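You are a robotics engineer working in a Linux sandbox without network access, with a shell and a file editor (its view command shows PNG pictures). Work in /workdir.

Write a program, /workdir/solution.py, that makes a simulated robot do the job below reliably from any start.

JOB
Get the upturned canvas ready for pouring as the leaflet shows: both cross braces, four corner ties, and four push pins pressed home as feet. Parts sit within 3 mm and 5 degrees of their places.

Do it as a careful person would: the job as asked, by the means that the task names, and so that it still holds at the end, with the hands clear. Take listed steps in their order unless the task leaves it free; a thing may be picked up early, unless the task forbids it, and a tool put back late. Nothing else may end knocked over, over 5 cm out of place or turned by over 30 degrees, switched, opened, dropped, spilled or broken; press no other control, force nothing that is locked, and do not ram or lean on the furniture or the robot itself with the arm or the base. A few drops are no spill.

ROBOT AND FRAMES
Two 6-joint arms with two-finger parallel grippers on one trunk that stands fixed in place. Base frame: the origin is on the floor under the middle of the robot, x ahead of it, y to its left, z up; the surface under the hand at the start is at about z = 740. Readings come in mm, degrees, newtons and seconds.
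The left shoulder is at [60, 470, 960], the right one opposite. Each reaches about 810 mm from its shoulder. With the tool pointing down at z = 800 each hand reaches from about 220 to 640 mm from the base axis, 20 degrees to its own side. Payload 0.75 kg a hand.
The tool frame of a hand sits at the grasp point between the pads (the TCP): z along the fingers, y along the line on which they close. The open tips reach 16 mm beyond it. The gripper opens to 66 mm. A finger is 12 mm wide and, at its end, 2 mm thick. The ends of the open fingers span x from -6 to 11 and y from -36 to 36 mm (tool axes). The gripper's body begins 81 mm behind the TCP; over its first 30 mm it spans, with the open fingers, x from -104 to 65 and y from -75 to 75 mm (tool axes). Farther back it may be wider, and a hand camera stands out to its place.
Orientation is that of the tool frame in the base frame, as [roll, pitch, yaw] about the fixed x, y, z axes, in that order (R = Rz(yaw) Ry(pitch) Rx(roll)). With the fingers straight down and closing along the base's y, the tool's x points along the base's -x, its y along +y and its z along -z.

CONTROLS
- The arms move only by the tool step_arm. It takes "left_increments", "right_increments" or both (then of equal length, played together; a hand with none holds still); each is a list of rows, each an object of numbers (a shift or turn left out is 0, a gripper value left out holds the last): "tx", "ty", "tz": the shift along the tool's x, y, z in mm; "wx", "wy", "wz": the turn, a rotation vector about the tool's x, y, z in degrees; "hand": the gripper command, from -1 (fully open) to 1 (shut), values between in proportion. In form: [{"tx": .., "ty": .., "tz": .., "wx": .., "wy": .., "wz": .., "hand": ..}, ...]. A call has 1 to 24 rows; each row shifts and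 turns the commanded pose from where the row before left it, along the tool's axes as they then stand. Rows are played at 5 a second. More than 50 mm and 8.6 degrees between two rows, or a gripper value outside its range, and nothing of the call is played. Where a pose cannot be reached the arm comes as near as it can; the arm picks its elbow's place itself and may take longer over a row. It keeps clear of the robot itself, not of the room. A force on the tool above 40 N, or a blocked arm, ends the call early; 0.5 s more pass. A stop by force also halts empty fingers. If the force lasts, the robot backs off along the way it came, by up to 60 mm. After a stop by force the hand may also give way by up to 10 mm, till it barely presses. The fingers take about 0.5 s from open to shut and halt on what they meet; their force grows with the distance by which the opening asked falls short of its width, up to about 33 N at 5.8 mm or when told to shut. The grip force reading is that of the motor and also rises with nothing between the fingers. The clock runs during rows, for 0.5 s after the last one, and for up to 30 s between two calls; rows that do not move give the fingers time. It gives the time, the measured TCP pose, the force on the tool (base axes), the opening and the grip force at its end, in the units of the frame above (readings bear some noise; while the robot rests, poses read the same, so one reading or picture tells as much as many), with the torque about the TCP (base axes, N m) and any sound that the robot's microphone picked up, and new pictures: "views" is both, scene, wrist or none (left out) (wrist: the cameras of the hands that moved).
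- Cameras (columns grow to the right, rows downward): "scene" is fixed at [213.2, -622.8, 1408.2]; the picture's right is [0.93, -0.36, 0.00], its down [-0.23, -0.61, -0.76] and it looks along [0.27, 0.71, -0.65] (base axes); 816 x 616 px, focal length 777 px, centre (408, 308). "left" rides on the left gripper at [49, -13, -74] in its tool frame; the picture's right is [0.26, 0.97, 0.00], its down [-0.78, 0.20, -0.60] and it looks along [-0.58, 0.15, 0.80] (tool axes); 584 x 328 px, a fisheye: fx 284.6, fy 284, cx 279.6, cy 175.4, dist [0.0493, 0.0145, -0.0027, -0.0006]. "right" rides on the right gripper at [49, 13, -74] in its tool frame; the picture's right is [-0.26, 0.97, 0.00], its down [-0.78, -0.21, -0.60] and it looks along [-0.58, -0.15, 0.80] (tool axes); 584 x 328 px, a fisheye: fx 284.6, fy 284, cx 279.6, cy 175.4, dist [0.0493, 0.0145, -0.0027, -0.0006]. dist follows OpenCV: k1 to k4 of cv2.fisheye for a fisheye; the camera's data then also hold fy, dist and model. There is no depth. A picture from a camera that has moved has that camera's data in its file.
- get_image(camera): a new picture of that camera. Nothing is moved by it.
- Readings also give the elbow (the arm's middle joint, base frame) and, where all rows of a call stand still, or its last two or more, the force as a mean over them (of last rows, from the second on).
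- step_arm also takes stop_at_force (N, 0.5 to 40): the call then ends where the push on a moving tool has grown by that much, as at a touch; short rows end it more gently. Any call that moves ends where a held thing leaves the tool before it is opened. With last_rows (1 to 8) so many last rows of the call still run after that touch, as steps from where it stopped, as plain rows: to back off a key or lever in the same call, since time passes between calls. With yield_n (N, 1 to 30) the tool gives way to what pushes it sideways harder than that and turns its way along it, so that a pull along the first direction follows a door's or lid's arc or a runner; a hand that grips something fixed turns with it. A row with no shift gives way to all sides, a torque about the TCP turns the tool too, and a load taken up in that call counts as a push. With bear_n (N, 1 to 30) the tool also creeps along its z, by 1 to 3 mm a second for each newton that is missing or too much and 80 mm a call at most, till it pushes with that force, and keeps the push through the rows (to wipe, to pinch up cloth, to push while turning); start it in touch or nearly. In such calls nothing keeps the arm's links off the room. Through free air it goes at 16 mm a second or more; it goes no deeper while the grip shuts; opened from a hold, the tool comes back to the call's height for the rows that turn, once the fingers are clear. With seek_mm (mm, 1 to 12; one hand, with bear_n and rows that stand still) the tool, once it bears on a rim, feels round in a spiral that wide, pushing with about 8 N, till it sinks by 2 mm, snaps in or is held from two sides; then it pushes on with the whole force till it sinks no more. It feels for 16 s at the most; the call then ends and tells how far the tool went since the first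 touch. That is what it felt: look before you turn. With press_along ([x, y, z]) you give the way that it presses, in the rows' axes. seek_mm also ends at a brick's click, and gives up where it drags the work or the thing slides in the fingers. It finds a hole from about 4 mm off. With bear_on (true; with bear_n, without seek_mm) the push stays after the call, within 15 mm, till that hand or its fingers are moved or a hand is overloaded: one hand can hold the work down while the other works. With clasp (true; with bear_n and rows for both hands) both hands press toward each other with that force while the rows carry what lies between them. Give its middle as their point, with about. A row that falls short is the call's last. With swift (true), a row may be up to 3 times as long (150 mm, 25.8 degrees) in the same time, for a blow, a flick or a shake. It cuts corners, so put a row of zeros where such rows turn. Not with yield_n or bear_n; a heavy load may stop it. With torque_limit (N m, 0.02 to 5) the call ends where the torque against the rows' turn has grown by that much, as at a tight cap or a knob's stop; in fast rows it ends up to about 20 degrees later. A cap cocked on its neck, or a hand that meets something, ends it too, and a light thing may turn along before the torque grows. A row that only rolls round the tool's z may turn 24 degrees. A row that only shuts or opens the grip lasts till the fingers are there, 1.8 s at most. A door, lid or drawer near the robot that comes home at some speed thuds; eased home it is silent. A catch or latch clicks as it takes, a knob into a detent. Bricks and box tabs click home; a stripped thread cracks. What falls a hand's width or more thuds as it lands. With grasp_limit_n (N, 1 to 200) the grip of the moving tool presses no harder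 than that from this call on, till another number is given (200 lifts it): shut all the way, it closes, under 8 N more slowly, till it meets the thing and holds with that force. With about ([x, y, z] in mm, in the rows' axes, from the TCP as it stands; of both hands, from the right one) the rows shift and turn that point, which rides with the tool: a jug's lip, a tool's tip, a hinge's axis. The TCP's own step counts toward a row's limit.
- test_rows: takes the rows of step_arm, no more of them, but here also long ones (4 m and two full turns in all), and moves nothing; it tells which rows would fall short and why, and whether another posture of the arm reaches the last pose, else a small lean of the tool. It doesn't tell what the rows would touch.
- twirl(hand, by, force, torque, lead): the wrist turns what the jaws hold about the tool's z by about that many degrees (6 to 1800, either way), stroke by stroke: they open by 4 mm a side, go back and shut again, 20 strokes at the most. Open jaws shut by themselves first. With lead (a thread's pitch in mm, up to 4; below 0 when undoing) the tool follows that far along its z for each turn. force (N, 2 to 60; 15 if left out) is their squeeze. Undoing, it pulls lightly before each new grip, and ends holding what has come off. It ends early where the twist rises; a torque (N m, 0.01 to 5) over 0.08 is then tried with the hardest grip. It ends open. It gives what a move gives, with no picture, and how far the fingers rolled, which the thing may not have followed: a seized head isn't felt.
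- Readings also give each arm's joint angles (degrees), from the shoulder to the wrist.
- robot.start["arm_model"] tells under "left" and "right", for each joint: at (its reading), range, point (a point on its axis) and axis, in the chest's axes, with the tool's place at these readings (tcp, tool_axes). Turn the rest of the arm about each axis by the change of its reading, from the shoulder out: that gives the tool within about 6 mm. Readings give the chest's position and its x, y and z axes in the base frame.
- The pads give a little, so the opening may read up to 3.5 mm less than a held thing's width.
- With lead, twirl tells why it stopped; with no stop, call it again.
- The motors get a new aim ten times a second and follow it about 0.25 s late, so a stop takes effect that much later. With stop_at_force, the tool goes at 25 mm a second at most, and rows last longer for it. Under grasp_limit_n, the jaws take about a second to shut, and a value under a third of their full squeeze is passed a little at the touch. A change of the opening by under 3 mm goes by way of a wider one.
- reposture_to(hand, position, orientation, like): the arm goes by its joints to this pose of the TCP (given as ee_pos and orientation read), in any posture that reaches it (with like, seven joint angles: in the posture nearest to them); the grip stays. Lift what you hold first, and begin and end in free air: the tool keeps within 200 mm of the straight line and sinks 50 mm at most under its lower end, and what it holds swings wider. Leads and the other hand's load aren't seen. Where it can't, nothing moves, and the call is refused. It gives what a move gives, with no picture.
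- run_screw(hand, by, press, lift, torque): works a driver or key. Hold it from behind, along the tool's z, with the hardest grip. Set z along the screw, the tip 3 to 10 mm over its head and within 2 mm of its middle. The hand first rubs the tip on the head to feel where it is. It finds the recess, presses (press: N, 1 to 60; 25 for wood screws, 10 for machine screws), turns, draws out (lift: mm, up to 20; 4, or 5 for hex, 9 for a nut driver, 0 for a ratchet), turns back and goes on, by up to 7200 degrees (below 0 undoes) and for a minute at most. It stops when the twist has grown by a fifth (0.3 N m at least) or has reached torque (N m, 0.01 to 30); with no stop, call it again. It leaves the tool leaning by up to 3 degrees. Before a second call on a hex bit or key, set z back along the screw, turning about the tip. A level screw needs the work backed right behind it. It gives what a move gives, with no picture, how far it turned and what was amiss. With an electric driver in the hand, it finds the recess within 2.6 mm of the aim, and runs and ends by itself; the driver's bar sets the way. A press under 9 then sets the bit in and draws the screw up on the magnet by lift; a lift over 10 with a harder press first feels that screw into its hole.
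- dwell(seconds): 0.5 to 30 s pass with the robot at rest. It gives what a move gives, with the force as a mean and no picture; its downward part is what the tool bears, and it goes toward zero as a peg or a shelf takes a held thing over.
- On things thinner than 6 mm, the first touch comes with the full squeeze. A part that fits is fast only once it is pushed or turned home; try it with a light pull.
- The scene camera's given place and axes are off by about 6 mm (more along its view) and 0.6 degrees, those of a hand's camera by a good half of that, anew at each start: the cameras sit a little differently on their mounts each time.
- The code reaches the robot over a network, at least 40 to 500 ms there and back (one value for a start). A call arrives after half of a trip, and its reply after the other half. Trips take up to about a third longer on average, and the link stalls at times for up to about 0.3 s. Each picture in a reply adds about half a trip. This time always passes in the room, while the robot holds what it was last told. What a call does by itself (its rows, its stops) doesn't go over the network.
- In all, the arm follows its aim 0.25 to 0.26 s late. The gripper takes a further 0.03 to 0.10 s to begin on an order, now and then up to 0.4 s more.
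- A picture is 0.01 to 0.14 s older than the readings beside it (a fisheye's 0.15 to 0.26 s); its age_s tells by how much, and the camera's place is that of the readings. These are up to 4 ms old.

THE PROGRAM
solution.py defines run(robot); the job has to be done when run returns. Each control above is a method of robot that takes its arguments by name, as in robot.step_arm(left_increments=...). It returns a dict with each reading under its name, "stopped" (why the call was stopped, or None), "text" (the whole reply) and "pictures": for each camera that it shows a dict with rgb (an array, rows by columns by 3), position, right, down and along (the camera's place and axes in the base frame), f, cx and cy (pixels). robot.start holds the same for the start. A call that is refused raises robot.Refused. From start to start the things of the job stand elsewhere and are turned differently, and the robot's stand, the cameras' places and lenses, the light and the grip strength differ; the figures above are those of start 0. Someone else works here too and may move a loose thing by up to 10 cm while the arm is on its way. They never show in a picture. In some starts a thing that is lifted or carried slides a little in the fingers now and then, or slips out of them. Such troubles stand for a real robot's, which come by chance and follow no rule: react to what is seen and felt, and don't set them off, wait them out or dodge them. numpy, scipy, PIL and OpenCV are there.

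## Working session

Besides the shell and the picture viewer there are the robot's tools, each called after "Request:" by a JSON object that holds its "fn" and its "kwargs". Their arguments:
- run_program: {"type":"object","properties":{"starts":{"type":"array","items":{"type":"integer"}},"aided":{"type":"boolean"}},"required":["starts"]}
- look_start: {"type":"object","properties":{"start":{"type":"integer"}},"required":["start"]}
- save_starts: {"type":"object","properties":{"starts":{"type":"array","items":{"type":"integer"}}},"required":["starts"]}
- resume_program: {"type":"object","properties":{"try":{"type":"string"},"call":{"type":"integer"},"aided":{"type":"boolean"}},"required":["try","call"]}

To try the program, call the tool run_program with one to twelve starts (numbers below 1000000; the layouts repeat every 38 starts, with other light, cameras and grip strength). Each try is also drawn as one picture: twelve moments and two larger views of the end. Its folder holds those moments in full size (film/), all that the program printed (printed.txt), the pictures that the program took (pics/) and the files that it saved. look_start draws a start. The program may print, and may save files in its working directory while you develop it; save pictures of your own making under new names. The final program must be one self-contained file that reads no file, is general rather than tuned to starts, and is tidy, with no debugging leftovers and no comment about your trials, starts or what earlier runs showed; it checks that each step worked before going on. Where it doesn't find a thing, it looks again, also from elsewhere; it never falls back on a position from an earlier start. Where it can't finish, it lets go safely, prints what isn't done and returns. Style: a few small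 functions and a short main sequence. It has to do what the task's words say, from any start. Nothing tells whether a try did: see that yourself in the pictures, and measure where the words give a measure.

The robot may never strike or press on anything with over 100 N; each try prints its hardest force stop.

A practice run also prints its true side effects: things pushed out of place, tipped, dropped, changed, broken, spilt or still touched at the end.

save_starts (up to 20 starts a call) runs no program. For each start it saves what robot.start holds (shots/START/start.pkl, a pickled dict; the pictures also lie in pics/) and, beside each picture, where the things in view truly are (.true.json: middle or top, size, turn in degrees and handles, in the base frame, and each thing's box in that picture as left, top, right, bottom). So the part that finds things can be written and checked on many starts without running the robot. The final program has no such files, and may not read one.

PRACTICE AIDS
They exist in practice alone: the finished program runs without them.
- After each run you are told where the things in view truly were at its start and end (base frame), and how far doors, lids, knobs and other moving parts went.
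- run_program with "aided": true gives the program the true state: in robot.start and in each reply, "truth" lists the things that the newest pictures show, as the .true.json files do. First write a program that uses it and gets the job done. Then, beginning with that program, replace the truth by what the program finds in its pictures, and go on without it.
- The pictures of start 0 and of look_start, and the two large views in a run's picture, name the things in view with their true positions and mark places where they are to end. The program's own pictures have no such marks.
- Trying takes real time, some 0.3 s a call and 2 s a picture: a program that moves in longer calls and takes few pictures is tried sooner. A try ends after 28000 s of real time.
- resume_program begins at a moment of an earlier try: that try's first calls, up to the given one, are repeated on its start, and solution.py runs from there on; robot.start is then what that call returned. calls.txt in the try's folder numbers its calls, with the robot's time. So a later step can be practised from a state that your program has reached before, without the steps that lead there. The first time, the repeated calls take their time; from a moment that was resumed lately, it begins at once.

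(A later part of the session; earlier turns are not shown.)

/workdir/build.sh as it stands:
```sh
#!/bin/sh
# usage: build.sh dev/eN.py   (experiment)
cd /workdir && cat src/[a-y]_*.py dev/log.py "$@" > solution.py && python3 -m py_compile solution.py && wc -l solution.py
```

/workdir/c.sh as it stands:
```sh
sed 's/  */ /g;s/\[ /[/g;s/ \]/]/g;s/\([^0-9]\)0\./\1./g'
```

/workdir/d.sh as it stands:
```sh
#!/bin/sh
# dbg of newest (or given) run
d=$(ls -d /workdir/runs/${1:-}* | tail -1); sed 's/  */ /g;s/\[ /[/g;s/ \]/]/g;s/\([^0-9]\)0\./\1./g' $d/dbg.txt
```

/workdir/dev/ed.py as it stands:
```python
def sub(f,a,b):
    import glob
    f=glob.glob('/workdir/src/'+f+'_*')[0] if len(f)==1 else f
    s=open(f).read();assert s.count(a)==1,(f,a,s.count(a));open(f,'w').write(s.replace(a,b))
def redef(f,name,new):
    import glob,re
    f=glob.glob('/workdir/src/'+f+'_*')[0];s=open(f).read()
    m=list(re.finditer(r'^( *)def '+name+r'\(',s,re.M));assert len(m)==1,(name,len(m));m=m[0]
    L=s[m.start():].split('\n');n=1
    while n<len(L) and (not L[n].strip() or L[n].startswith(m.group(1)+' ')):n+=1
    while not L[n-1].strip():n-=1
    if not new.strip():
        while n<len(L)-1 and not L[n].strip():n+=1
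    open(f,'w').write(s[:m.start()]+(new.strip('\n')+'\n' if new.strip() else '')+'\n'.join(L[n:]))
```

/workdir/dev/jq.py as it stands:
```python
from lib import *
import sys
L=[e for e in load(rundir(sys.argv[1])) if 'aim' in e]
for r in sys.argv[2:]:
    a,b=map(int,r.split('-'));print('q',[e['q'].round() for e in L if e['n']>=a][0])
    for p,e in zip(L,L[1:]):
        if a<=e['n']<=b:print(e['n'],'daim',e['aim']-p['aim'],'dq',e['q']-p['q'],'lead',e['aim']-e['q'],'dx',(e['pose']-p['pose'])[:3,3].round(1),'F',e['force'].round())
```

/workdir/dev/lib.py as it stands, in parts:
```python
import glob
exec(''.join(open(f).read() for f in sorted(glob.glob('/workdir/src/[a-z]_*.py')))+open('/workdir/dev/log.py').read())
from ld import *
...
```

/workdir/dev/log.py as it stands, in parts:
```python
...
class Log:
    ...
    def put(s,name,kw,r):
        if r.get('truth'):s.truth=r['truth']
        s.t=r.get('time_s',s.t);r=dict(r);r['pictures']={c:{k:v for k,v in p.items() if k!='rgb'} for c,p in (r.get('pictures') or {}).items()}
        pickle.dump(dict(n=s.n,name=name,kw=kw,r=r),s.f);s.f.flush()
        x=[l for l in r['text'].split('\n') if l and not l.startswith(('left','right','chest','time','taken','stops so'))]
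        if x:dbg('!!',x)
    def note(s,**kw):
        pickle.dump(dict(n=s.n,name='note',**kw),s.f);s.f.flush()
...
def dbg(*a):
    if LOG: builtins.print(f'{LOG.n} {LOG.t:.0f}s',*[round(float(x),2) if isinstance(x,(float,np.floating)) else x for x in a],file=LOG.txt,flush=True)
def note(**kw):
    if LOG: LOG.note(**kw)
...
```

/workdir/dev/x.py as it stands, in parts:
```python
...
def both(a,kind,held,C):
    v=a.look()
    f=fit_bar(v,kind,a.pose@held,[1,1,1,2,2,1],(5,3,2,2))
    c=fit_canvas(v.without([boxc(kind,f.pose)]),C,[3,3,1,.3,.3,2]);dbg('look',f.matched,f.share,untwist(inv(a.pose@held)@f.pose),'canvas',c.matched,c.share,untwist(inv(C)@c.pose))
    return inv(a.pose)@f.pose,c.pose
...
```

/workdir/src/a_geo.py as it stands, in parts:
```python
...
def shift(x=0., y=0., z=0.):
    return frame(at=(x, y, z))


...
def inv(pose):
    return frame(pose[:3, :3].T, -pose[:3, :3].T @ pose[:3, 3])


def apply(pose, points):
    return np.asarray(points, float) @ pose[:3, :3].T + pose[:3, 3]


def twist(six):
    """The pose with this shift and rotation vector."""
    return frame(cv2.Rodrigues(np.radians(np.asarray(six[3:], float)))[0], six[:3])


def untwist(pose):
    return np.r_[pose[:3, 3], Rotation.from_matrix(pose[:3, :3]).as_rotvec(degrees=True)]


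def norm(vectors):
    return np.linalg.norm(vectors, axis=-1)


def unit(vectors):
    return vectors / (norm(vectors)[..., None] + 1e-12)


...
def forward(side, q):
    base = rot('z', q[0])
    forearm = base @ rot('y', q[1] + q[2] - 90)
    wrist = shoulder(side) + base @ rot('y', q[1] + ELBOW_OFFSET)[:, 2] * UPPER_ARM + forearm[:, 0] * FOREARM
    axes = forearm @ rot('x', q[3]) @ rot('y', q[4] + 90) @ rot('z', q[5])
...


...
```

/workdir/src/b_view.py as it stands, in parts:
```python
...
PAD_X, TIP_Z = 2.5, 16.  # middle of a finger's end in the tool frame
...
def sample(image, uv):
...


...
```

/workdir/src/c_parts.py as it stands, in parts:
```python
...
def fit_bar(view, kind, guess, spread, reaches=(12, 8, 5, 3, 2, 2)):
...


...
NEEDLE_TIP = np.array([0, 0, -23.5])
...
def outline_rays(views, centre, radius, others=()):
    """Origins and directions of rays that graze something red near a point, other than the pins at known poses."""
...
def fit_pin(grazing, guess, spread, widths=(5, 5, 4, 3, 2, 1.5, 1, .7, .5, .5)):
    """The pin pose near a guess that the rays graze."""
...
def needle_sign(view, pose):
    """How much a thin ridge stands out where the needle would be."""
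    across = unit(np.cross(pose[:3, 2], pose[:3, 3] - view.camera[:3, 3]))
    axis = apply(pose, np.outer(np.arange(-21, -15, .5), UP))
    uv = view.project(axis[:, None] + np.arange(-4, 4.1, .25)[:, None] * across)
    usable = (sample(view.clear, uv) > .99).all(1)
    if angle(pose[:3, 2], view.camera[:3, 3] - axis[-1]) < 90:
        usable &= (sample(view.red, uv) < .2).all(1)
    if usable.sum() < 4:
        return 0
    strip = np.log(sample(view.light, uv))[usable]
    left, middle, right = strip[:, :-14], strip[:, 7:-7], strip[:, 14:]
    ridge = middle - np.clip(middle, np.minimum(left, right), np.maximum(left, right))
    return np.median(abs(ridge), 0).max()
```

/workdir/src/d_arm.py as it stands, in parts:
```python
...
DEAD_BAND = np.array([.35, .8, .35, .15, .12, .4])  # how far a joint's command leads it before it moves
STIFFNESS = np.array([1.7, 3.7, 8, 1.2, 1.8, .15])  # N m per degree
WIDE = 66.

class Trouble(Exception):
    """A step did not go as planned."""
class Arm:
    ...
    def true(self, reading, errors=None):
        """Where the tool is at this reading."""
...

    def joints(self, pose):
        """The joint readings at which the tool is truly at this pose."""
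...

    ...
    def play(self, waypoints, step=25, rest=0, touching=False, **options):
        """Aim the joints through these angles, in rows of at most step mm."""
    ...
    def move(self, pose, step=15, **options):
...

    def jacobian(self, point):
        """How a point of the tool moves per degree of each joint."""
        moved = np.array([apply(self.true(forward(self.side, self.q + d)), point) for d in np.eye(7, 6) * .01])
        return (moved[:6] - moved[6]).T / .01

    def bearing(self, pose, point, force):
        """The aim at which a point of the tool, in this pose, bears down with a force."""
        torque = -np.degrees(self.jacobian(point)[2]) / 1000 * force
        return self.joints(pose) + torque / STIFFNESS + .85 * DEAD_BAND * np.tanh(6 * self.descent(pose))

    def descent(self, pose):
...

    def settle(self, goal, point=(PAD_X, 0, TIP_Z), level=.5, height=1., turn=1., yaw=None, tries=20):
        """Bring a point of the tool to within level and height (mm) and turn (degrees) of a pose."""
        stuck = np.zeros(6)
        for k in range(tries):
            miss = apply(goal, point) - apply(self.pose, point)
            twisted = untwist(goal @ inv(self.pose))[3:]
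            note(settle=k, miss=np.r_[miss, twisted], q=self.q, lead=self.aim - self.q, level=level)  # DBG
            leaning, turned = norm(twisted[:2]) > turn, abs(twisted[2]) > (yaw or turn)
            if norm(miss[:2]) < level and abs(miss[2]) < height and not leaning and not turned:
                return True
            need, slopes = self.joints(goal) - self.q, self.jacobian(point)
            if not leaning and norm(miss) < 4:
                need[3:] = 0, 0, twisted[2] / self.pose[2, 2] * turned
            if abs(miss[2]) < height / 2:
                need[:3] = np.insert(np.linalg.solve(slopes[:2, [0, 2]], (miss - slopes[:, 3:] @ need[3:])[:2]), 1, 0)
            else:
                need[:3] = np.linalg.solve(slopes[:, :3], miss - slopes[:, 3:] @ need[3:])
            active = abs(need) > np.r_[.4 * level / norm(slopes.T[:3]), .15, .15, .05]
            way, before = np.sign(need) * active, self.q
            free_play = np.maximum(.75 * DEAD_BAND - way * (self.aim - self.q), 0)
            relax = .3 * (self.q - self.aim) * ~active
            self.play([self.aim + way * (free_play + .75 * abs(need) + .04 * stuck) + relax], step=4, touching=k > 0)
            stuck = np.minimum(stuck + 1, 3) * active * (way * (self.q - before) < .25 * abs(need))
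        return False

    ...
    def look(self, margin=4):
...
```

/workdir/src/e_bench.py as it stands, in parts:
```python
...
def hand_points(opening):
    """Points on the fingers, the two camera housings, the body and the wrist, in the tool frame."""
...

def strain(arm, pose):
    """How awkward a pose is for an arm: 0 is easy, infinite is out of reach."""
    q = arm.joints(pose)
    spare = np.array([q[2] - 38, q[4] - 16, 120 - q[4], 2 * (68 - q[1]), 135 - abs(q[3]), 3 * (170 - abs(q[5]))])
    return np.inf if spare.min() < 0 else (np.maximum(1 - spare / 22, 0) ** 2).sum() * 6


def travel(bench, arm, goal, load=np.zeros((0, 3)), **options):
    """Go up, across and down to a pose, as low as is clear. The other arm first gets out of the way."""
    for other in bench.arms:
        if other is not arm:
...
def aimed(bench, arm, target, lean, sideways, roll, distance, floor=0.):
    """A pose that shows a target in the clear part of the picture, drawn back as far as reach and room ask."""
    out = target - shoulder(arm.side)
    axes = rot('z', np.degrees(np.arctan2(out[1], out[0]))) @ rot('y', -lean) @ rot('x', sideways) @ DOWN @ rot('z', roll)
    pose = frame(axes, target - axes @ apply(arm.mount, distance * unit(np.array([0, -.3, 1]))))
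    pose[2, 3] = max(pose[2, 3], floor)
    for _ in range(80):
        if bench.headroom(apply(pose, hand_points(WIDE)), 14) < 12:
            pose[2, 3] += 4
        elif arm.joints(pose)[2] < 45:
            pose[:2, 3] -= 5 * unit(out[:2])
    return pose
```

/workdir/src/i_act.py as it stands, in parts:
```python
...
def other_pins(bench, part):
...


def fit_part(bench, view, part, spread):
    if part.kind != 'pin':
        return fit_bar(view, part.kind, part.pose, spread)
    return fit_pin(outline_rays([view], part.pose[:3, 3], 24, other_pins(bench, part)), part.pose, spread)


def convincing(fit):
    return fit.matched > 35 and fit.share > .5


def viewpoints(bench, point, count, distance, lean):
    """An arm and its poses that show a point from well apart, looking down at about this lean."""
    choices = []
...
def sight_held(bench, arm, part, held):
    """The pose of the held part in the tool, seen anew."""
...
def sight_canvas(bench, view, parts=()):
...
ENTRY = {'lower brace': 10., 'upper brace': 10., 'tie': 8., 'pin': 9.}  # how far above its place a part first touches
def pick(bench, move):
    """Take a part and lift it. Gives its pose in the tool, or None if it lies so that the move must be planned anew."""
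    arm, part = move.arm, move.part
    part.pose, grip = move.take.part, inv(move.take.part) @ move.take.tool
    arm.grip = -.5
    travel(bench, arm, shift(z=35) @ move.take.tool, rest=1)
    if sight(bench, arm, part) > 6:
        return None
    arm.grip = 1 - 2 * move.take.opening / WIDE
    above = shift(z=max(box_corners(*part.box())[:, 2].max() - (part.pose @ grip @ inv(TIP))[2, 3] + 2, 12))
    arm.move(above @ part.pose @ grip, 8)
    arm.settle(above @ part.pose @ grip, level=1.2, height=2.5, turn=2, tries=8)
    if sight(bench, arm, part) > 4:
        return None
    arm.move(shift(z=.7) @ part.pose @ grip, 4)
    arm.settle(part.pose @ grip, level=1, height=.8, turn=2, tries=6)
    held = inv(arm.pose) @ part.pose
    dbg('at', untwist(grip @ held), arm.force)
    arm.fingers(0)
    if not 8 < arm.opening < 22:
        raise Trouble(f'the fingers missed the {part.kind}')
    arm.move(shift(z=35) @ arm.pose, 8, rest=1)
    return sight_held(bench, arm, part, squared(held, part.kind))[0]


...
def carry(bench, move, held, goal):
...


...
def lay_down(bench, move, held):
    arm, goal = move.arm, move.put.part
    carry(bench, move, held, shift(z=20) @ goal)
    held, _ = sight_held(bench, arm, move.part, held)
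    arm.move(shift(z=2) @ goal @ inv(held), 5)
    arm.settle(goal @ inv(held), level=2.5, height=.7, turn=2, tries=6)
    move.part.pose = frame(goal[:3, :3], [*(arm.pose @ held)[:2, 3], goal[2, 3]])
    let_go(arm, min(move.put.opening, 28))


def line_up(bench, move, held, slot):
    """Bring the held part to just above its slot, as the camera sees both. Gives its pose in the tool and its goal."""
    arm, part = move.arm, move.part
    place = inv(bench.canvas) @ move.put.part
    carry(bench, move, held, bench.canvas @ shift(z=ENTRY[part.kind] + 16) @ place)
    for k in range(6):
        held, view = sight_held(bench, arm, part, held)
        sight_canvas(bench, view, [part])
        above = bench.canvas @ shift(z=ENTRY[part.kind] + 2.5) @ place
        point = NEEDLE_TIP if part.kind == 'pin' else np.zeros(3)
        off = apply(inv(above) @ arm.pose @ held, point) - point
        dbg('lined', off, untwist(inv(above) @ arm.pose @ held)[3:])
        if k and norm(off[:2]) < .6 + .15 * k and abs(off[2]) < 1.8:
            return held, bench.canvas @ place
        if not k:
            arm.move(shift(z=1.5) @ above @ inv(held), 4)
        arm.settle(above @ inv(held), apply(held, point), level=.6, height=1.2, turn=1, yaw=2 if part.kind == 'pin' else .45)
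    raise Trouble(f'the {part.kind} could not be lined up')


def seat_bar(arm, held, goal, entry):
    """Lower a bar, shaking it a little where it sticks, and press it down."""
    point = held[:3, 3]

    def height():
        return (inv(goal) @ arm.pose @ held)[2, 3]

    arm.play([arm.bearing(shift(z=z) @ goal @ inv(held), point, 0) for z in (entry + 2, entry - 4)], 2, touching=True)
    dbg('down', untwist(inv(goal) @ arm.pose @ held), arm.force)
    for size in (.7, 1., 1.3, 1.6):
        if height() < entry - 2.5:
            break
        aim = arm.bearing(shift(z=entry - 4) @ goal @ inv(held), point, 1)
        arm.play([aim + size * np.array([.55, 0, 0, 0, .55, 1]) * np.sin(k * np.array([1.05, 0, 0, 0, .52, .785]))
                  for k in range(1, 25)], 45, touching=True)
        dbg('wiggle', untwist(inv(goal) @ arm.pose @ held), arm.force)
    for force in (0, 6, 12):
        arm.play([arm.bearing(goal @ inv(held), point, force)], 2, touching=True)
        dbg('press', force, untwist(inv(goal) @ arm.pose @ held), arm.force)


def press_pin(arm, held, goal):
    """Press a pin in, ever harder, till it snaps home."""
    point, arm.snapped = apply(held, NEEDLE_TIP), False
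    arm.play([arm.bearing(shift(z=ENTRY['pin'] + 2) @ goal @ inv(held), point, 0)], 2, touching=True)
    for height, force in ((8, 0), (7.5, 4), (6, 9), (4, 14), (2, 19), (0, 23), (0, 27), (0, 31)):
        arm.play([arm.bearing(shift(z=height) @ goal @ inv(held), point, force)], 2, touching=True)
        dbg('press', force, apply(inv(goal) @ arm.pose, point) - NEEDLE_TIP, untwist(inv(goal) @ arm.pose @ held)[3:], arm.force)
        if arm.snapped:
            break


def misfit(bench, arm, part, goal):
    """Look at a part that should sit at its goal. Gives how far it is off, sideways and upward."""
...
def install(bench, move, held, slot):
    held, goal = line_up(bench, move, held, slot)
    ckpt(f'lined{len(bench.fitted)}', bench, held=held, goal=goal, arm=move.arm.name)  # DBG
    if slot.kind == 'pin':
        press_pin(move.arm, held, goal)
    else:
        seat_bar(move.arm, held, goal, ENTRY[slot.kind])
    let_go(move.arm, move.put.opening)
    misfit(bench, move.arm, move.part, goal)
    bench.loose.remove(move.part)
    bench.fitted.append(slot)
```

```bash
cd /workdir && python3 - <<'EOF'
import sys;sys.path.append('/workdir/dev')
from ed import *
sub('d',"np.array([1.7, 3.7, 8, 1.2, 1.8, .15])","np.array([1.7, 4.4, 4.5, 1., 1.2, .18])")
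redef('d','jacobian','''
    def jacobian(self, point):
        """How a point of the tool moves (x, y, z) and how the tool yaws, per degree of each joint."""
        pose, nudged = self.pose, [self.true(forward(self.side, self.q + d)) for d in np.eye(6) * .01]
        return np.array([self.miss(other, point, pose) for other in nudged]).T / .01

    def miss(self, goal, point, pose=None):
        pose = self.pose if pose is None else pose
        return np.r_[apply(goal, point) - apply(pose, point), untwist(goal @ inv(pose))[5]]
''')
sub('d',"self.joints(goal) - self.q, self.jacobian(point)","self.joints(goal) - self.q, self.jacobian(point)[:3]")
redef('d','descent','')
redef('d','bearing','''
    def steer(self, point, way):
        """The change of aim that moves a point by x, y, z and yaw: by the free-running wrist, and the shoulder to sink."""
        slopes, change = self.jacobian(point), np.zeros(6)
        change[[1, 3, 4, 5]] = np.linalg.solve(slopes[:, [1, 3, 4, 5]], way)
        if change[1] < 0 or way[2] >= 0:
            change[1], change[3:] = 0, np.linalg.solve(slopes[[0, 1, 3], 3:], np.delete(way, 2))
        return change / max(1, abs(change).max() / 4)

    def glide(self, goal, point=FINGERTIP, level=.6, pace=2., gain=.7, tries=14):
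        """Ease a point of the tool down to a pose, to within level of it sideways. Gives False if it is held up."""
        self.aim = self.aim + np.eye(6)[1] * max(0, self.q[1] + .85 * DEAD_BAND[1] - self.aim[1])
        stalls = 0
        for _ in range(tries):
            miss, before = self.miss(goal, point), self.q[1]
            note(glide=miss, force=self.force, lead=self.aim - self.q)  # DBG
            aside, height = norm(miss[:2]), -miss[2]
            if aside < level and height < .6:
                return True
            change = self.steer(point, np.r_[gain * miss[:2], -np.clip(height, 0, pace), gain * miss[3]])
            self.play([self.aim + change], 5, touching=True)
            if height > .6:
                stalls = (stalls + 1) * (self.q[1] - before < .45 * change[1])
            if stalls > 1 and self.aim[1] - self.q[1] > DEAD_BAND[1] + .3:
                break
        return self.miss(goal, point)[2] > -.6

    def shake(self, point, radius):
        """Rub a point of the tool round in a spiral, out and back in, yawing to and fro."""
        turns = np.linspace(0, 1, 25)[1:, None]
        ways = np.sin(np.pi * turns) * np.sin(2 * np.pi * (turns * [4, 4, 0, 5.5] + [0, .25, 0, 0])) * [radius, radius, 0, 1.4]
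        self.play([self.aim + self.steer(point, way) for way in ways], 45, touching=True)

    def press(self, point, force, way=np.zeros(4)):
        """Bear down harder on a point of the tool by this force, as it moves this way."""
        torque = -np.degrees(self.jacobian(point)[2]) / 1000 * force
        self.play([self.aim + torque / STIFFNESS + self.steer(point, way)], 2.5, touching=True)
''')
sub('d',"point=(PAD_X, 0, TIP_Z)","point=FINGERTIP")
sub('d',"WIDE = 66.","WIDE, FINGERTIP = 66., (PAD_X, 0, TIP_Z)")
redef('e','strain','''
def strain(arm, pose):
    """How awkward a pose is for an arm: 0 is easy, infinite is out of reach or too near the robot's own body."""
    q = arm.joints(pose)
    spare = np.array([q[2] - 38, q[4] - 16, 120 - q[4], 2 * (68 - q[1]), 135 - abs(q[3]), 3 * (170 - abs(q[5])), 22])
    if spare.min() >= 0 and pose[0, 3] < BODY_FRONT + 220:
        hand = apply(forward(arm.side, q), hand_points(WIDE))
        spare[-1] = 3 * np.maximum(hand[:, 0] - BODY_FRONT, hand[:, 2] - BODY_TOP).min()
    return np.inf if spare.min() < 0 else (np.maximum(1 - spare / 22, 0) ** 2).sum() * 6
''')
sub('e',"61.\n","61.\nBODY_FRONT, BODY_TOP = 178., 832.  # the robot keeps its hands out of this corner\nCLEAR_SIGHT = unit(np.array([0, -.3, 1]))  # where a hand's camera looks past the fingers, in its own axes\n")
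sub('e',"distance * unit(np.array([0, -.3, 1]))","distance * CLEAR_SIGHT")
sub('c',"np.log(sample(view.light, uv))[usable]","np.log(sample(view.light, uv)[usable])")
sub('i',"fit.matched > 35 and fit.share > .5","fit.matched > 25 and fit.share > .5")
sub('i','''    arm.move(shift(z=.7) @ part.pose @ grip, 4)
    arm.settle(part.pose @ grip, level=1, height=.8, turn=2, tries=6)
''','''    arm.glide(part.pose @ grip, level=1.2, pace=5, tries=9)
''')
sub('i',"level=1.2, height=2.5, turn=2, tries=8","level=1.8, height=3, turn=1.5, tries=8")
sub('i','''    arm.move(shift(z=2) @ goal @ inv(held), 5)
    arm.settle(goal @ inv(held), level=2.5, height=.7, turn=2, tries=6)
''','''    arm.settle(shift(z=14) @ goal @ inv(held), level=2.5, height=6, turn=1.5, tries=6)
    arm.glide(goal @ inv(held), held[:3, 3], level=2.5, pace=5, tries=9)
''')
redef('i','line_up','''
def line_up(bench, move, held):
    """Bring the held part to just above its slot, as the camera sees both. Gives its pose in the tool and its goal."""
    arm, part = move.arm, move.part
    place, point = inv(bench.canvas) @ move.put.part, NEEDLE_TIP * (part.kind == 'pin')
    carry(bench, move, held, bench.canvas @ shift(z=ENTRY[part.kind] + 22) @ place)
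    for k in range(6):
        held, view = sight_held(bench, arm, part, held)
        sight_canvas(bench, view, [part])
        above = bench.canvas @ shift(z=ENTRY[part.kind] + 2) @ place @ inv(held)
        miss = arm.miss(above, apply(held, point))
        dbg('lined', miss, untwist(above @ inv(arm.pose))[3:5])
        if k and norm(miss[:2]) < 1 and abs(miss[2]) < 2:
            return held, bench.canvas @ place
        if not k or norm(miss[:2]) > 2.5 or miss[2] > 2:
            arm.settle(shift(z=9) @ above, apply(held, point), level=1.5, height=3.5, turn=.7, yaw=.6)
        arm.glide(above, apply(held, point), pace=3)
    raise Trouble(f'the {part.kind} could not be lined up')
''')
sub('i',"line_up(bench, move, held, slot)","line_up(bench, move, held)")
redef('i','seat_bar','''
def seat_bar(arm, held, goal, entry):
    """Lower a bar, rubbing it round where it is held up, and press it down."""
    point, radii = held[:3, 3], [2, 3, 3.5, 4]
    for height, gain in ((entry - 3, .5), (-.5, 0)):
        while not arm.glide(shift(z=height) @ goal @ inv(held), point, level=9, gain=gain, tries=8) and radii:
            dbg('held up', untwist(inv(goal) @ arm.pose @ held), arm.force)
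            arm.shake(point, radii.pop(0))
        dbg('down', untwist(inv(goal) @ arm.pose @ held), arm.force)
    arm.press(FINGERTIP, 9)
    dbg('press', untwist(inv(goal) @ arm.pose @ held), arm.force)
''')
redef('i','press_pin','''
def press_pin(arm, held, goal):
    """Set a pin's needle down and press it in, ever harder, till it snaps home."""
    point, arm.snapped = apply(held, NEEDLE_TIP), False
    arm.glide(shift(z=ENTRY['pin'] - 1.5) @ goal @ inv(held), point, level=9, pace=1.2, gain=.5, tries=6)
    for _ in range(9):
        dbg('press', arm.miss(goal @ inv(held), point), untwist(goal @ inv(held) @ inv(arm.pose))[3:5], arm.force)
        if arm.snapped or arm.force[2] > 30:
            break
        arm.press(point, 3.5, [0, 0, -1.2, 0])
    arm.look()  # DBG
''')
sub('i','''    misfit(bench, move.arm, move.part, goal)
    bench.loose.remove(move.part)
    bench.fitted.append(slot)
''','''    aside, high = misfit(bench, move.arm, move.part, goal)
    if slot.kind == 'pin' or aside < 2 and high < 2:
        bench.loose.remove(move.part)
        bench.fitted.append(slot)
''')
redef('i','fit_part','''
def fit_part(bench, view, part, spread):
    """A part's pose in a picture. If the expected pose leads to a poor fit, others round it are tried."""
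    if part.kind == 'pin':
        grazing = outline_rays([view], part.pose[:3, 3], 24, other_pins(bench, part))
        return fit_pin(grazing, part.pose, spread)
    fits = [fit_bar(view, part.kind, part.pose, spread, reaches) for reaches in ((5, 3, 2, 2), (14, 10, 7, 5, 3, 2, 2))]
    if max(fit.share for fit in fits) < .8:
        fits += [fit_bar(view, part.kind, part.pose @ twist(way * jump), np.multiply(spread, 2), (20, 14, 10, 7, 5, 3, 2, 2))
                 for jump in np.diag([8, 6, 6, 0, 8, 8]) for way in (-1, 1)]
    return max(fits, key=lambda fit: fit.matched * fit.share)
''')
EOF
cat > dev/e13.py <<'EOF'
SLOTS=SLOTS[6:]
EOF
./build.sh dev/e13.py
```

```text
1500 solution.py
```

Request:
{"fn": "run_program", "kwargs": {"starts": [0,1,2,34], "aided": true}}

```text
start 0: the program crashed; ended at 87 s after 36 calls; force stops 0; side effects: none; picture: runs/021_start0/film.png
truly, at the start (base frame, mm): upturned canvas middle [412.0, -4.0, 759.0], turned -1.0 degrees; cross brace middle [435.0, 148.0, 751.0], turned -180.0 degrees; cross brace middle [435.0, 196.0, 751.0], turned -180.0 degrees; corner tie middle [317.0, -197.0, 750.0], turned -119.0 degrees; corner tie middle [534.0, -215.0, 750.0], turned -145.0 degrees; corner tie middle [461.0, -196.0, 750.0], turned -89.0 degrees; corner tie middle [551.0, -103.0, 750.0], turned 94.0 degrees; red push pin middle [659.0, 285.0, 749.0], turned -118.0 degrees; red push pin middle [574.0, 168.0, 753.0], turned -57.0 degrees; red push pin middle [272.0, 211.0, 749.0], turned 110.0 degrees; red push pin middle [605.0, 241.0, 749.0], turned 88.0 degrees; prep board middle [435.0, 2.0, 748.0], turned -90.0 degrees; purple t-shirt middle [400.0, -397.0, 761.0], its own corners (two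 of the hem, then the upper outer ends) [[357.0, -405.0, 745.0], [342.0, -378.0, 742.0], [386.0, -442.0, 741.0], [342.0, -323.0, 741.0]], the middle of its top edge [438.0, -408.0, 746.0], 27% lying open; yellow t-shirt middle [411.0, 380.0, 763.0], its own corners (two of the hem, then the upper outer ends) [[321.0, 389.0, 742.0], [370.0, 311.0, 755.0], [437.0, 279.0, 751.0], [410.0, 487.0, 741.0]], the middle of its top edge [503.0, 316.0, 754.0], 24% lying open; leaflet middle [693.0, 2.0, 873.0], turned -90.0 degrees
truly, at the end (base frame, mm): upturned canvas middle [412.0, -4.0, 759.0], turned -1.0 degrees; cross brace middle [435.0, 148.0, 751.0], turned -180.0 degrees; cross brace middle [435.0, 196.0, 751.0], turned -180.0 degrees; corner tie middle [317.0, -197.0, 750.0], turned -119.0 degrees; corner tie middle [534.0, -215.0, 750.0], turned -145.0 degrees; corner tie middle [461.0, -196.0, 750.0], turned -89.0 degrees; corner tie middle [551.0, -103.0, 750.0], turned 94.0 degrees; red push pin middle [659.0, 285.0, 749.0], turned -118.0 degrees; red push pin middle [574.0, 168.0, 753.0], turned -57.0 degrees; red push pin middle [272.0, 211.0, 749.0], turned 110.0 degrees; red push pin middle [605.0, 241.0, 749.0], turned 88.0 degrees; prep board middle [435.0, 2.0, 748.0], turned -90.0 degrees; yellow t-shirt middle [411.0, 380.0, 763.0], its own corners (two of the hem, then the upper outer ends) [[321.0, 389.0, 742.0], [370.0, 311.0, 755.0], [437.0, 279.0, 751.0], [410.0, 487.0, 741.0]], the middle of its top edge [503.0, 316.0, 754.0], 24% lying open; leaflet middle [693.0, 2.0, 873.0], turned -90.0 degrees; purple t-shirt middle [400.0, -397.0, 761.0], its own corners (two of the hem, then the upper outer ends) [[357.0, -405.0, 745.0], [342.0, -378.0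, 742.0], [386.0, -442.0, 741.0], [342.0, -323.0, 741.0]], the middle of its top edge [438.0, -408.0, 746.0], 27% lying open; folded teal t-shirt middle [650.0, -379.0, 770.0], turned -89.0 degrees
Traceback (most recent call last):
  File "solution.py", line 1441, in run
    find_fixtures(bench, views)
    ~~~~~~~~~~~~~^^^^^^^^^^^^^^
  File "solution.py", line 896, in find_fixtures
    green = bench_map(views, board_green, BOARD) - .5
            ~~~~~~~~~^^^^^^^^^^^^^^^^^^^^^^^^^^^
  File "solution.py", line 874, in bench_map
    return fuse(views, layer, apply(shift(z=height) @ GRID_CENTRE, lattice(GRID_HALF, GRID)))
  File "solution.py", line 865, in fuse
    for view in views:
                ^^^^^
TypeError: 'NoneType' object is not iterable

start 1: the program ran to its end; ended at 604 s after 326 calls; force stops 0; side effects: none; picture: runs/021_start1/film.png
truly, at the start (base frame, mm): upturned canvas middle [485.0, -48.0, 759.0], turned -90.0 degrees; cross brace middle [485.0, 98.0, 751.0], turned -180.0 degrees; cross brace middle [485.0, 146.0, 751.0], turned -180.0 degrees; corner tie middle [407.0, -246.0, 750.0], turned -87.0 degrees; corner tie middle [450.0, -221.0, 750.0], turned 81.0 degrees; corner tie middle [511.0, -246.0, 750.0], turned -89.0 degrees; corner tie middle [346.0, -225.0, 749.0], turned -81.0 degrees; red push pin middle [347.0, 42.0, 752.0], turned -57.0 degrees; red push pin middle [323.0, 97.0, 749.0], turned 31.0 degrees; red push pin middle [374.0, 112.0, 755.0], turned -173.0 degrees; red push pin middle [362.0, 160.0, 755.0], turned -176.0 degrees; prep board middle [485.0, -48.0, 748.0], turned -90.0 degrees; yellow t-shirt middle [462.0, 330.0, 763.0], its own corners (two of the hem, then the upper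 outer ends) [[371.0, 339.0, 742.0], [420.0, 261.0, 755.0], [487.0, 229.0, 751.0], [460.0, 437.0, 741.0]], the middle of its top edge [553.0, 266.0, 754.0], 24% lying open; purple t-shirt middle [449.0, -447.0, 761.0], its own corners (two of the hem, then the upper outer ends) [[406.0, -455.0, 745.0], [392.0, -428.0, 742.0], [435.0, -492.0, 741.0], [392.0, -374.0, 741.0]], the middle of its top edge [488.0, -458.0, 746.0], 27% lying open
truly, at the end (base frame, mm): upturned canvas middle [486.0, -49.0, 759.0], turned -90.0 degrees; cross brace middle [485.0, 98.0, 751.0], turned 180.0 degrees; cross brace middle [485.0, 146.0, 751.0], turned 180.0 degrees; corner tie middle [407.0, -246.0, 750.0], turned -87.0 degrees; corner tie middle [450.0, -221.0, 750.0], turned 81.0 degrees; corner tie middle [511.0, -246.0, 750.0], turned -89.0 degrees; corner tie middle [345.0, -225.0, 749.0], turned -81.0 degrees; red push pin middle [347.0, 42.0, 752.0], turned -56.0 degrees; red push pin middle [630.0, -82.0, 749.0], turned 177.0 degrees; red push pin middle [597.0, -185.0, 765.0], turned 82.0 degrees; red push pin middle [579.0, 42.0, 776.0], turned -101.0 degrees; purple t-shirt middle [449.0, -447.0, 761.0], its own corners (two of the hem, then the upper outer ends) [[406.0, -455.0, 745.0], [392.0, -428.0, 742.0], [435.0, -492.0, 741.0], [392.0, -374.0, 741.0]], the middle of its top edge [488.0, -458.0, 746.0], 27% lying open; yellow t-shirt middle [462.0, 330.0, 763.0], its own corners (two of the hem, then the upper outer ends) [[371.0, 339.0, 742.0], [420.0, 261.0, 755.0], [487.0, 229.0, 751.0], [460.0, 437.0, 741.0]], the middle of its top edge [553.0, 266.0, 754.0], 24% lying open; teal paint jar middle [400.0, -650.0, 772.0], turned -100.0 degrees; gold paint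 jar middle [385.0, -735.0, 772.0], turned -83.0 degrees; pink paint jar middle [475.0, -715.0, 772.0], turned -87.0 degrees

start 2: the program ran to its end; ended at 559 s after 252 calls; force stops 0; side effects: none; picture: runs/021_start2/film.png
truly, at the start (base frame, mm): upturned canvas middle [385.0, -48.0, 759.0], turned -90.0 degrees; cross brace middle [385.0, 98.0, 751.0], turned -180.0 degrees; cross brace middle [385.0, 146.0, 751.0], turned -180.0 degrees; corner tie middle [272.0, -226.0, 750.0], turned 50.0 degrees; corner tie middle [359.0, -246.0, 750.0], turned -92.0 degrees; corner tie middle [411.0, -246.0, 750.0], turned -89.0 degrees; corner tie middle [463.0, -246.0, 750.0], turned -94.0 degrees; red push pin middle [237.0, 168.0, 749.0], turned 57.0 degrees; red push pin middle [236.0, 105.0, 749.0], turned 93.0 degrees; red push pin middle [531.0, 178.0, 753.0], turned -84.0 degrees; red push pin middle [483.0, 323.0, 749.0], turned -20.0 degrees; prep board middle [385.0, -48.0, 748.0], turned -90.0 degrees; yellow t-shirt middle [362.0, 330.0, 763.0], its own corners (two of the hem, then the upper outer ends) [[271.0, 339.0, 742.0], [320.0, 261.0, 755.0], [387.0, 229.0, 751.0], [360.0, 437.0, 741.0]], the middle of its top edge [453.0, 266.0, 754.0], 24% lying open; leaflet middle [643.0, -48.0, 873.0], turned -90.0 degrees
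truly, at the end (base frame, mm): upturned canvas middle [384.0, -49.0, 759.0], turned -90.0 degrees; cross brace middle [385.0, 98.0, 751.0], turned 180.0 degrees; cross brace middle [385.0, 146.0, 751.0], turned 180.0 degrees; corner tie middle [272.0, -226.0, 750.0], turned 50.0 degrees; corner tie middle [359.0, -246.0, 750.0], turned -92.0 degrees; corner tie middle [411.0, -246.0, 750.0], turned -89.0 degrees; corner tie middle [463.0, -246.0, 750.0], turned -94.0 degrees; red push pin middle [237.0, 168.0, 749.0], turned 57.0 degrees; red push pin middle [311.0, -46.0, 762.0], turned 176.0 degrees; red push pin middle [531.0, 178.0, 752.0], turned -84.0 degrees; red push pin middle [476.0, 35.0, 777.0], turned -114.0 degrees; purple t-shirt middle [349.0, -447.0, 761.0], its own corners (two of the hem, then the upper outer ends) [[306.0, -455.0, 745.0], [292.0, -428.0, 742.0], [335.0, -492.0, 741.0], [292.0, -374.0, 741.0]], the middle of its top edge [388.0, -458.0, 746.0], 27% lying open; yellow t-shirt middle [362.0, 330.0, 763.0], its own corners (two of the hem, then the upper outer ends) [[271.0, 339.0, 742.0], [320.0, 261.0, 755.0], [387.0, 229.0, 751.0], [360.0, 437.0, 741.0]], the middle of its top edge [453.0, 266.0, 754.0], 24% lying open; teal paint jar middle [300.0, -650.0, 772.0], turned -100.0 degrees; folded teal t-shirt middle [600.0, -429.0, 770.0], turned -89.0 degrees; pink paint jar middle [375.0, -715.0, 772.0], turned -87.0 degrees

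start 34: the program ran to its end; ended at 552 s after 229 calls; force stops 0; side effects: none; picture: runs/021_start34/film.png
truly, at the start (base frame, mm): upturned canvas middle [435.0, 102.0, 759.0], turned -90.0 degrees; cross brace middle [435.0, 248.0, 751.0], turned 180.0 degrees; cross brace middle [435.0, 296.0, 751.0], turned 180.0 degrees; corner tie middle [357.0, -96.0, 750.0], turned -87.0 degrees; corner tie middle [409.0, -96.0, 750.0], turned -92.0 degrees; corner tie middle [461.0, -96.0, 750.0], turned -89.0 degrees; corner tie middle [513.0, -96.0, 750.0], turned -94.0 degrees; red push pin middle [612.0, 467.0, 749.0], turned -81.0 degrees; red push pin middle [277.0, 243.0, 749.0], turned 131.0 degrees; red push pin middle [281.0, 329.0, 749.0], turned -12.0 degrees; red push pin middle [562.0, 132.0, 759.0], turned -65.0 degrees; purple t-shirt middle [399.0, -297.0, 761.0], its own corners (two of the hem, then the upper outer ends) [[356.0, -305.0, 745.0], [342.0, -278.0, 742.0], [385.0, -342.0, 741.0], [342.0, -224.0, 741.0]], the middle of its top edge [438.0, -308.0, 746.0], 27% lying open; yellow t-shirt middle [412.0, 480.0, 763.0], its own corners (two of the hem, then the upper outer ends) [[321.0, 489.0, 742.0], [370.0, 411.0, 755.0], [437.0, 379.0, 751.0], [410.0, 587.0, 741.0]], the middle of its top edge [503.0, 416.0, 754.0], 24% lying open; prep board middle [435.0, 102.0, 748.0], turned -90.0 degrees; folded teal t-shirt middle [650.0, -279.0, 770.0], turned -89.0 degrees; leaflet middle [698.0, 82.0, 873.0], turned -91.0 degrees
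truly, at the end (base frame, mm): upturned canvas middle [435.0, 102.0, 759.0], turned -90.0 degrees; cross brace middle [435.0, 248.0, 751.0], turned 180.0 degrees; cross brace middle [435.0, 296.0, 751.0], turned 180.0 degrees; corner tie middle [357.0, -96.0, 750.0], turned -87.0 degrees; corner tie middle [409.0, -96.0, 750.0], turned -92.0 degrees; corner tie middle [461.0, -96.0, 750.0], turned -89.0 degrees; corner tie middle [513.0, -96.0, 750.0], turned -94.0 degrees; red push pin middle [527.0, 195.0, 784.0], turned -38.0 degrees; red push pin middle [355.0, 105.0, 767.0], turned 158.0 degrees; red push pin middle [593.0, 250.0, 749.0], turned -5.0 degrees; red push pin middle [562.0, 132.0, 759.0], turned -64.0 degrees; teal paint jar middle [350.0, -500.0, 772.0], turned -100.0 degrees; purple t-shirt middle [399.0, -297.0, 761.0], its own corners (two of the hem, then the upper outer ends) [[356.0, -305.0, 745.0], [342.0, -278.0, 742.0], [385.0, -342.0, 741.0], [342.0, -224.0, 741.0]], the middle of its top edge [438.0, -308.0, 746.0], 27% lying open; yellow t-shirt middle [412.0, 480.0, 763.0], its own corners (two of the hem, then the upper outer ends) [[321.0, 489.0, 742.0], [370.0, 411.0, 755.0], [437.0, 379.0, 751.0], [410.0, 587.0, 741.0]], the middle of its top edge [503.0, 416.0, 754.0], 24% lying open; gold paint jar middle [335.0, -585.0, 772.0], turned -83.0 degrees; pink paint jar middle [425.0, -565.0, 772.0], turned -87.0 degrees
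```

```bash
cd /workdir; ./d.sh 021_start0 | grep 'cal' | cut -c1-70 | awk '{printf "%s %s %s %s %s %s| ",$1,$4,$5,$6,$7,$8}'; echo; ./d.sh 021_start1 | grep 'TROUBLE\|CHECK\|press\|PLAN\|lined\|held\|!!\| at ' | cut -c1-100 | head -75
```

```text
3 447 .98 [395.61 6.01 770.61| 5 384 .96 [423.25 11.39 761.51| 7 378 .97 [423.36 11.73 762.83| 9 339 .98 [423.45 8.05 764.03| 11 319 .98 [423.43 9.47 764.22| 13 387 .95 [423.56 8.58 764.31| 15 378 .96 [423.58 8.63 763.64| 17 324 .98 [423.51 7.87 764.14| 19 359 .98 [423.77 7.51 764.16| 22 448 .98 [421.7 -2.92 763.01| 24 181 .57 [407.77 -18.8 766.3| 26 452 .96 [413.28 19.87 765.79| 28 368 .97 [432.9 -5.96 765.08| 30 356 .98 [414.19 6.49 765.6| 32 433 .97 [425.97 2.66 762.51| 34 357 .99 [409.43 10.62 765.38| 36 390 .98 [413.15 -3.67 764.09| 36 [410.9 -4.53 764. . .| 
59 122s PLAN pin left True 6.27 [378.33 110.15 753.46] [581.66 46.05 778.5] 43.83 45.0
64 151s PLAN pin left True 6.63 [366.47 155.78 753.9] [581.66 46.05 778.5] 45.17 50.0
68 160s PLAN pin left True 6.7 [366.85 154.73 752.42] [581.66 46.05 778.5] 40.92 50.0
79 178s at [.01 -.36 -.75 .05 .2 -.21] [-2.5 3.8 1.3]
82 182s held 11.5 75.12 .83 [.1 -.33 1.31 .8 -.52 .]
84 187s held 11.2 62.44 .61 [-.23 -.05 .82 .44 .14 .]
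84 187s lined [1.99 2.99 -22.41 .2] [.46 -.5]
96 197s held 11.2 63.2 .61 [.25 -.04 .4 .3 .24 .]
96 197s lined [.71 -.63 .01 .06] [.23 .15]
100 200s press [-.06 -.22 -10.35 .05] [.76 .19] [-6.1 4.4 9.]
101 202s press [-.61 1. -9.1 -.01] [1.38 .38] [-4.5 4. 10.8]
102 203s press [-1.06 1.57 -7.49 -.21] [1.28 .37] [-5.1 4.1 14.2]
103 205s !! ['heard: snap']
103 205s press [-1.52 1.54 -4.25 -.14] [1.26 .55] [-3.8 2.6 15.]
109 211s CHECK pin 118.6 .53 [-.94 .1 1.98 -.36 -3.55 .] TRUE [1. -2. 1.] t4
109 211s PLAN pin right False 9.52 [356.1 44.19 752.55] [405.26 -46.16 772.69] 23.87 14.96
116 233s PLAN pin left False 9.6 [325.22 101.64 748.64] [489.69 -9. 754.5] 25.75 30.0
120 248s PLAN pin left False 10.94 [325.67 100.36 746.75] [489.69 -9. 754.5] 27.59 30.0
130 264s at [1.68 -. .06 -.08 1.18 .33] [.3 -1.7 .1]
133 268s held 12.4 72.71 .92 [1.06 -.07 .6 .52 2.85 -.]
136 275s held 12.4 73.25 .93 [.25 .17 .24 .29 2.26 -.]
150 290s PLAN pin right True 1.15 [491.17 -10.91 754.5] [582.9 -138.84 778.81] 45.0 44.93
158 302s at [.29 -.29 .22 .01 1.18 .52] [.5 1.1 .9]
161 306s held 13.5 71.33 .74 [1.77 .61 .6 -.37 -1. .]
164 312s held 13.5 70.63 .87 [.54 .25 1.48 .07 1.01 .]
164 312s lined [1.51 3.5 -13.25 .04] [-.84 -.81]
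174 320s held 13.5 68.58 .85 [.57 .3 1.46 .11 1.04 .]
174 320s lined [-1.95 -1.88 -4.83 -.02] [-1.26 1.03]
178 325s held 13.3 65.91 .82 [.54 .28 1.38 .03 .93 .]
178 325s lined [-.48 -.42 -9.23 -.41] [-.74 .65]
181 327s held 13.3 63.53 .79 [.4 .24 1.13 .04 .75 -.]
181 327s lined [-1.82 -.33 -10.55 -.11] [-1.5 .91]
184 328s held 13.3 63.64 .8 [.33 .24 .97 .16 .66 .]
184 328s lined [-1. -.66 -11.83 .24] [-2.34 .73]
188 331s held 13.3 61.4 .77 [.33 .2 1.02 .05 .75 .]
188 331s lined [-2.21 -.7 -9.57 .1] [-2.81 1.45]
194 336s TROUBLE the pin could not be lined up
218 376s PLAN pin right False 12.04 [354.93 43.74 751.6] [404.98 -47.02 771.27] 17.55 14.86
222 401s PLAN pin left False 11.63 [355.93 43.89 751.82] [404.98 -47.02 771.27] 2.26 12.14
232 415s at [18.94 4.24 -4.4 .29 -3.2 .89] [-1.3 2.6 .1]
233 416s TROUBLE the fingers missed the pin
258 460s PLAN pin left False 16.01 [379.43 107.93 752.52] [454.7 -9.31 754.5] 6.38 15.0
264 489s PLAN pin left False 14.07 [378.96 107.84 753.25] [454.7 -9.31 754.5] 13.21 15.0
273 506s at [.54 -.54 -.35 .01 -1.65 .28] [-.6 .6 .8]
276 509s held 11.5 73.88 .91 [2.26 -.09 1.11 .51 3.65 -.]
278 512s held 11.4 54.12 .71 [1.12 .12 -.78 .08 -6.34 -.]
286 522s PLAN pin right True 1.92 [457.21 -11.12 754.5] [582.92 -139.1 777.75] 45.0 45.11
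295 536s at [.37 -.01 -.67 .21 .33 .55] [-2.1 -.9 2.6]
298 539s held 12.8 74.77 .93 [.05 .49 1.01 .66 1.55 -.]
300 545s held 12.8 78.31 .89 [. .38 .94 .34 1.18 -.]
300 545s TROUBLE the canvas is no longer where it was seen
```

```bash
cd /workdir/dev && python3 ov.py 021_start1 82,96,104,109,161,174,188,300 4 190,20,380,230 2; python3 jq.py 021_start1 223-232 | ../c.sh
```

```text
q [-54. 43. 74. -4. 63. -69.]
223 daim [-8.67 -.52 -1.65 19.58 -1.87 61.3] dq [-8.82 .11 -2.35 19.88 -1.63 60.5] lead [-.2 .1 .35 -.15 -.12 .4] dx [-8.1 -16.4 -1.8] F [-3. 4. .]
225 daim [-.83 1.82 .92 2.69 -3.82 -2.74] dq [-.69 1.5 .92 2.56 -3.82 -2.15] lead [-.35 .42 .35 -.02 -.12 -.19] dx [3.5 -2.1 -17.8] F [. 1. 2.]
226 daim [-.16 -1.12 .6 .16 -.28 .59] dq [-.26 .1 1.18 .29 -.52 .01] lead [-.25 -.8 -.23 -.15 .12 .39] dx [-4.4 3.7 -6.2] F [3. -4. -2.]
227 daim [.07 -.23 -.32 -.32 .34 .13] dq [-.02 .02 -.01 -.07 .44 .01] lead [-.15 -1.05 -.54 -.4 .02 .51] dx [-1.2 1. -.1] F [2. -2. -2.]
228 daim [.05 -.28 -.32 -.31 -.01 .16] dq [-.02 -.09 -.28 -.15 .31 .25] lead [-.09 -1.24 -.57 -.57 -.3 .43] dx [-. -1.1 2.1] F [-. -. -2.]
229 daim [.03 .37 -.26 .17 .09 -.13] dq [.01 -.01 -.14 .07 .02 .07] lead [-.07 -.86 -.69 -.47 -.23 .23] dx [.7 -.5 .7] F [-. 1. -1.]
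231 daim [. 2.1 . .23 -.85 -.05] dq [.02 .03 -.37 -.09 -.48 .06] lead [-.08 1.21 -.32 -.16 -.6 .12] dx [2. -3.2 1.4] F [-1. 2. -.]
232 daim [. .56 . .25 -.1 -.08] dq [-.04 -.06 .12 .03 -.59 -.04] lead [-.05 1.83 -.44 .07 -.11 .09] dx [.7 -1.4 .1] F [-1. 3. .]
```

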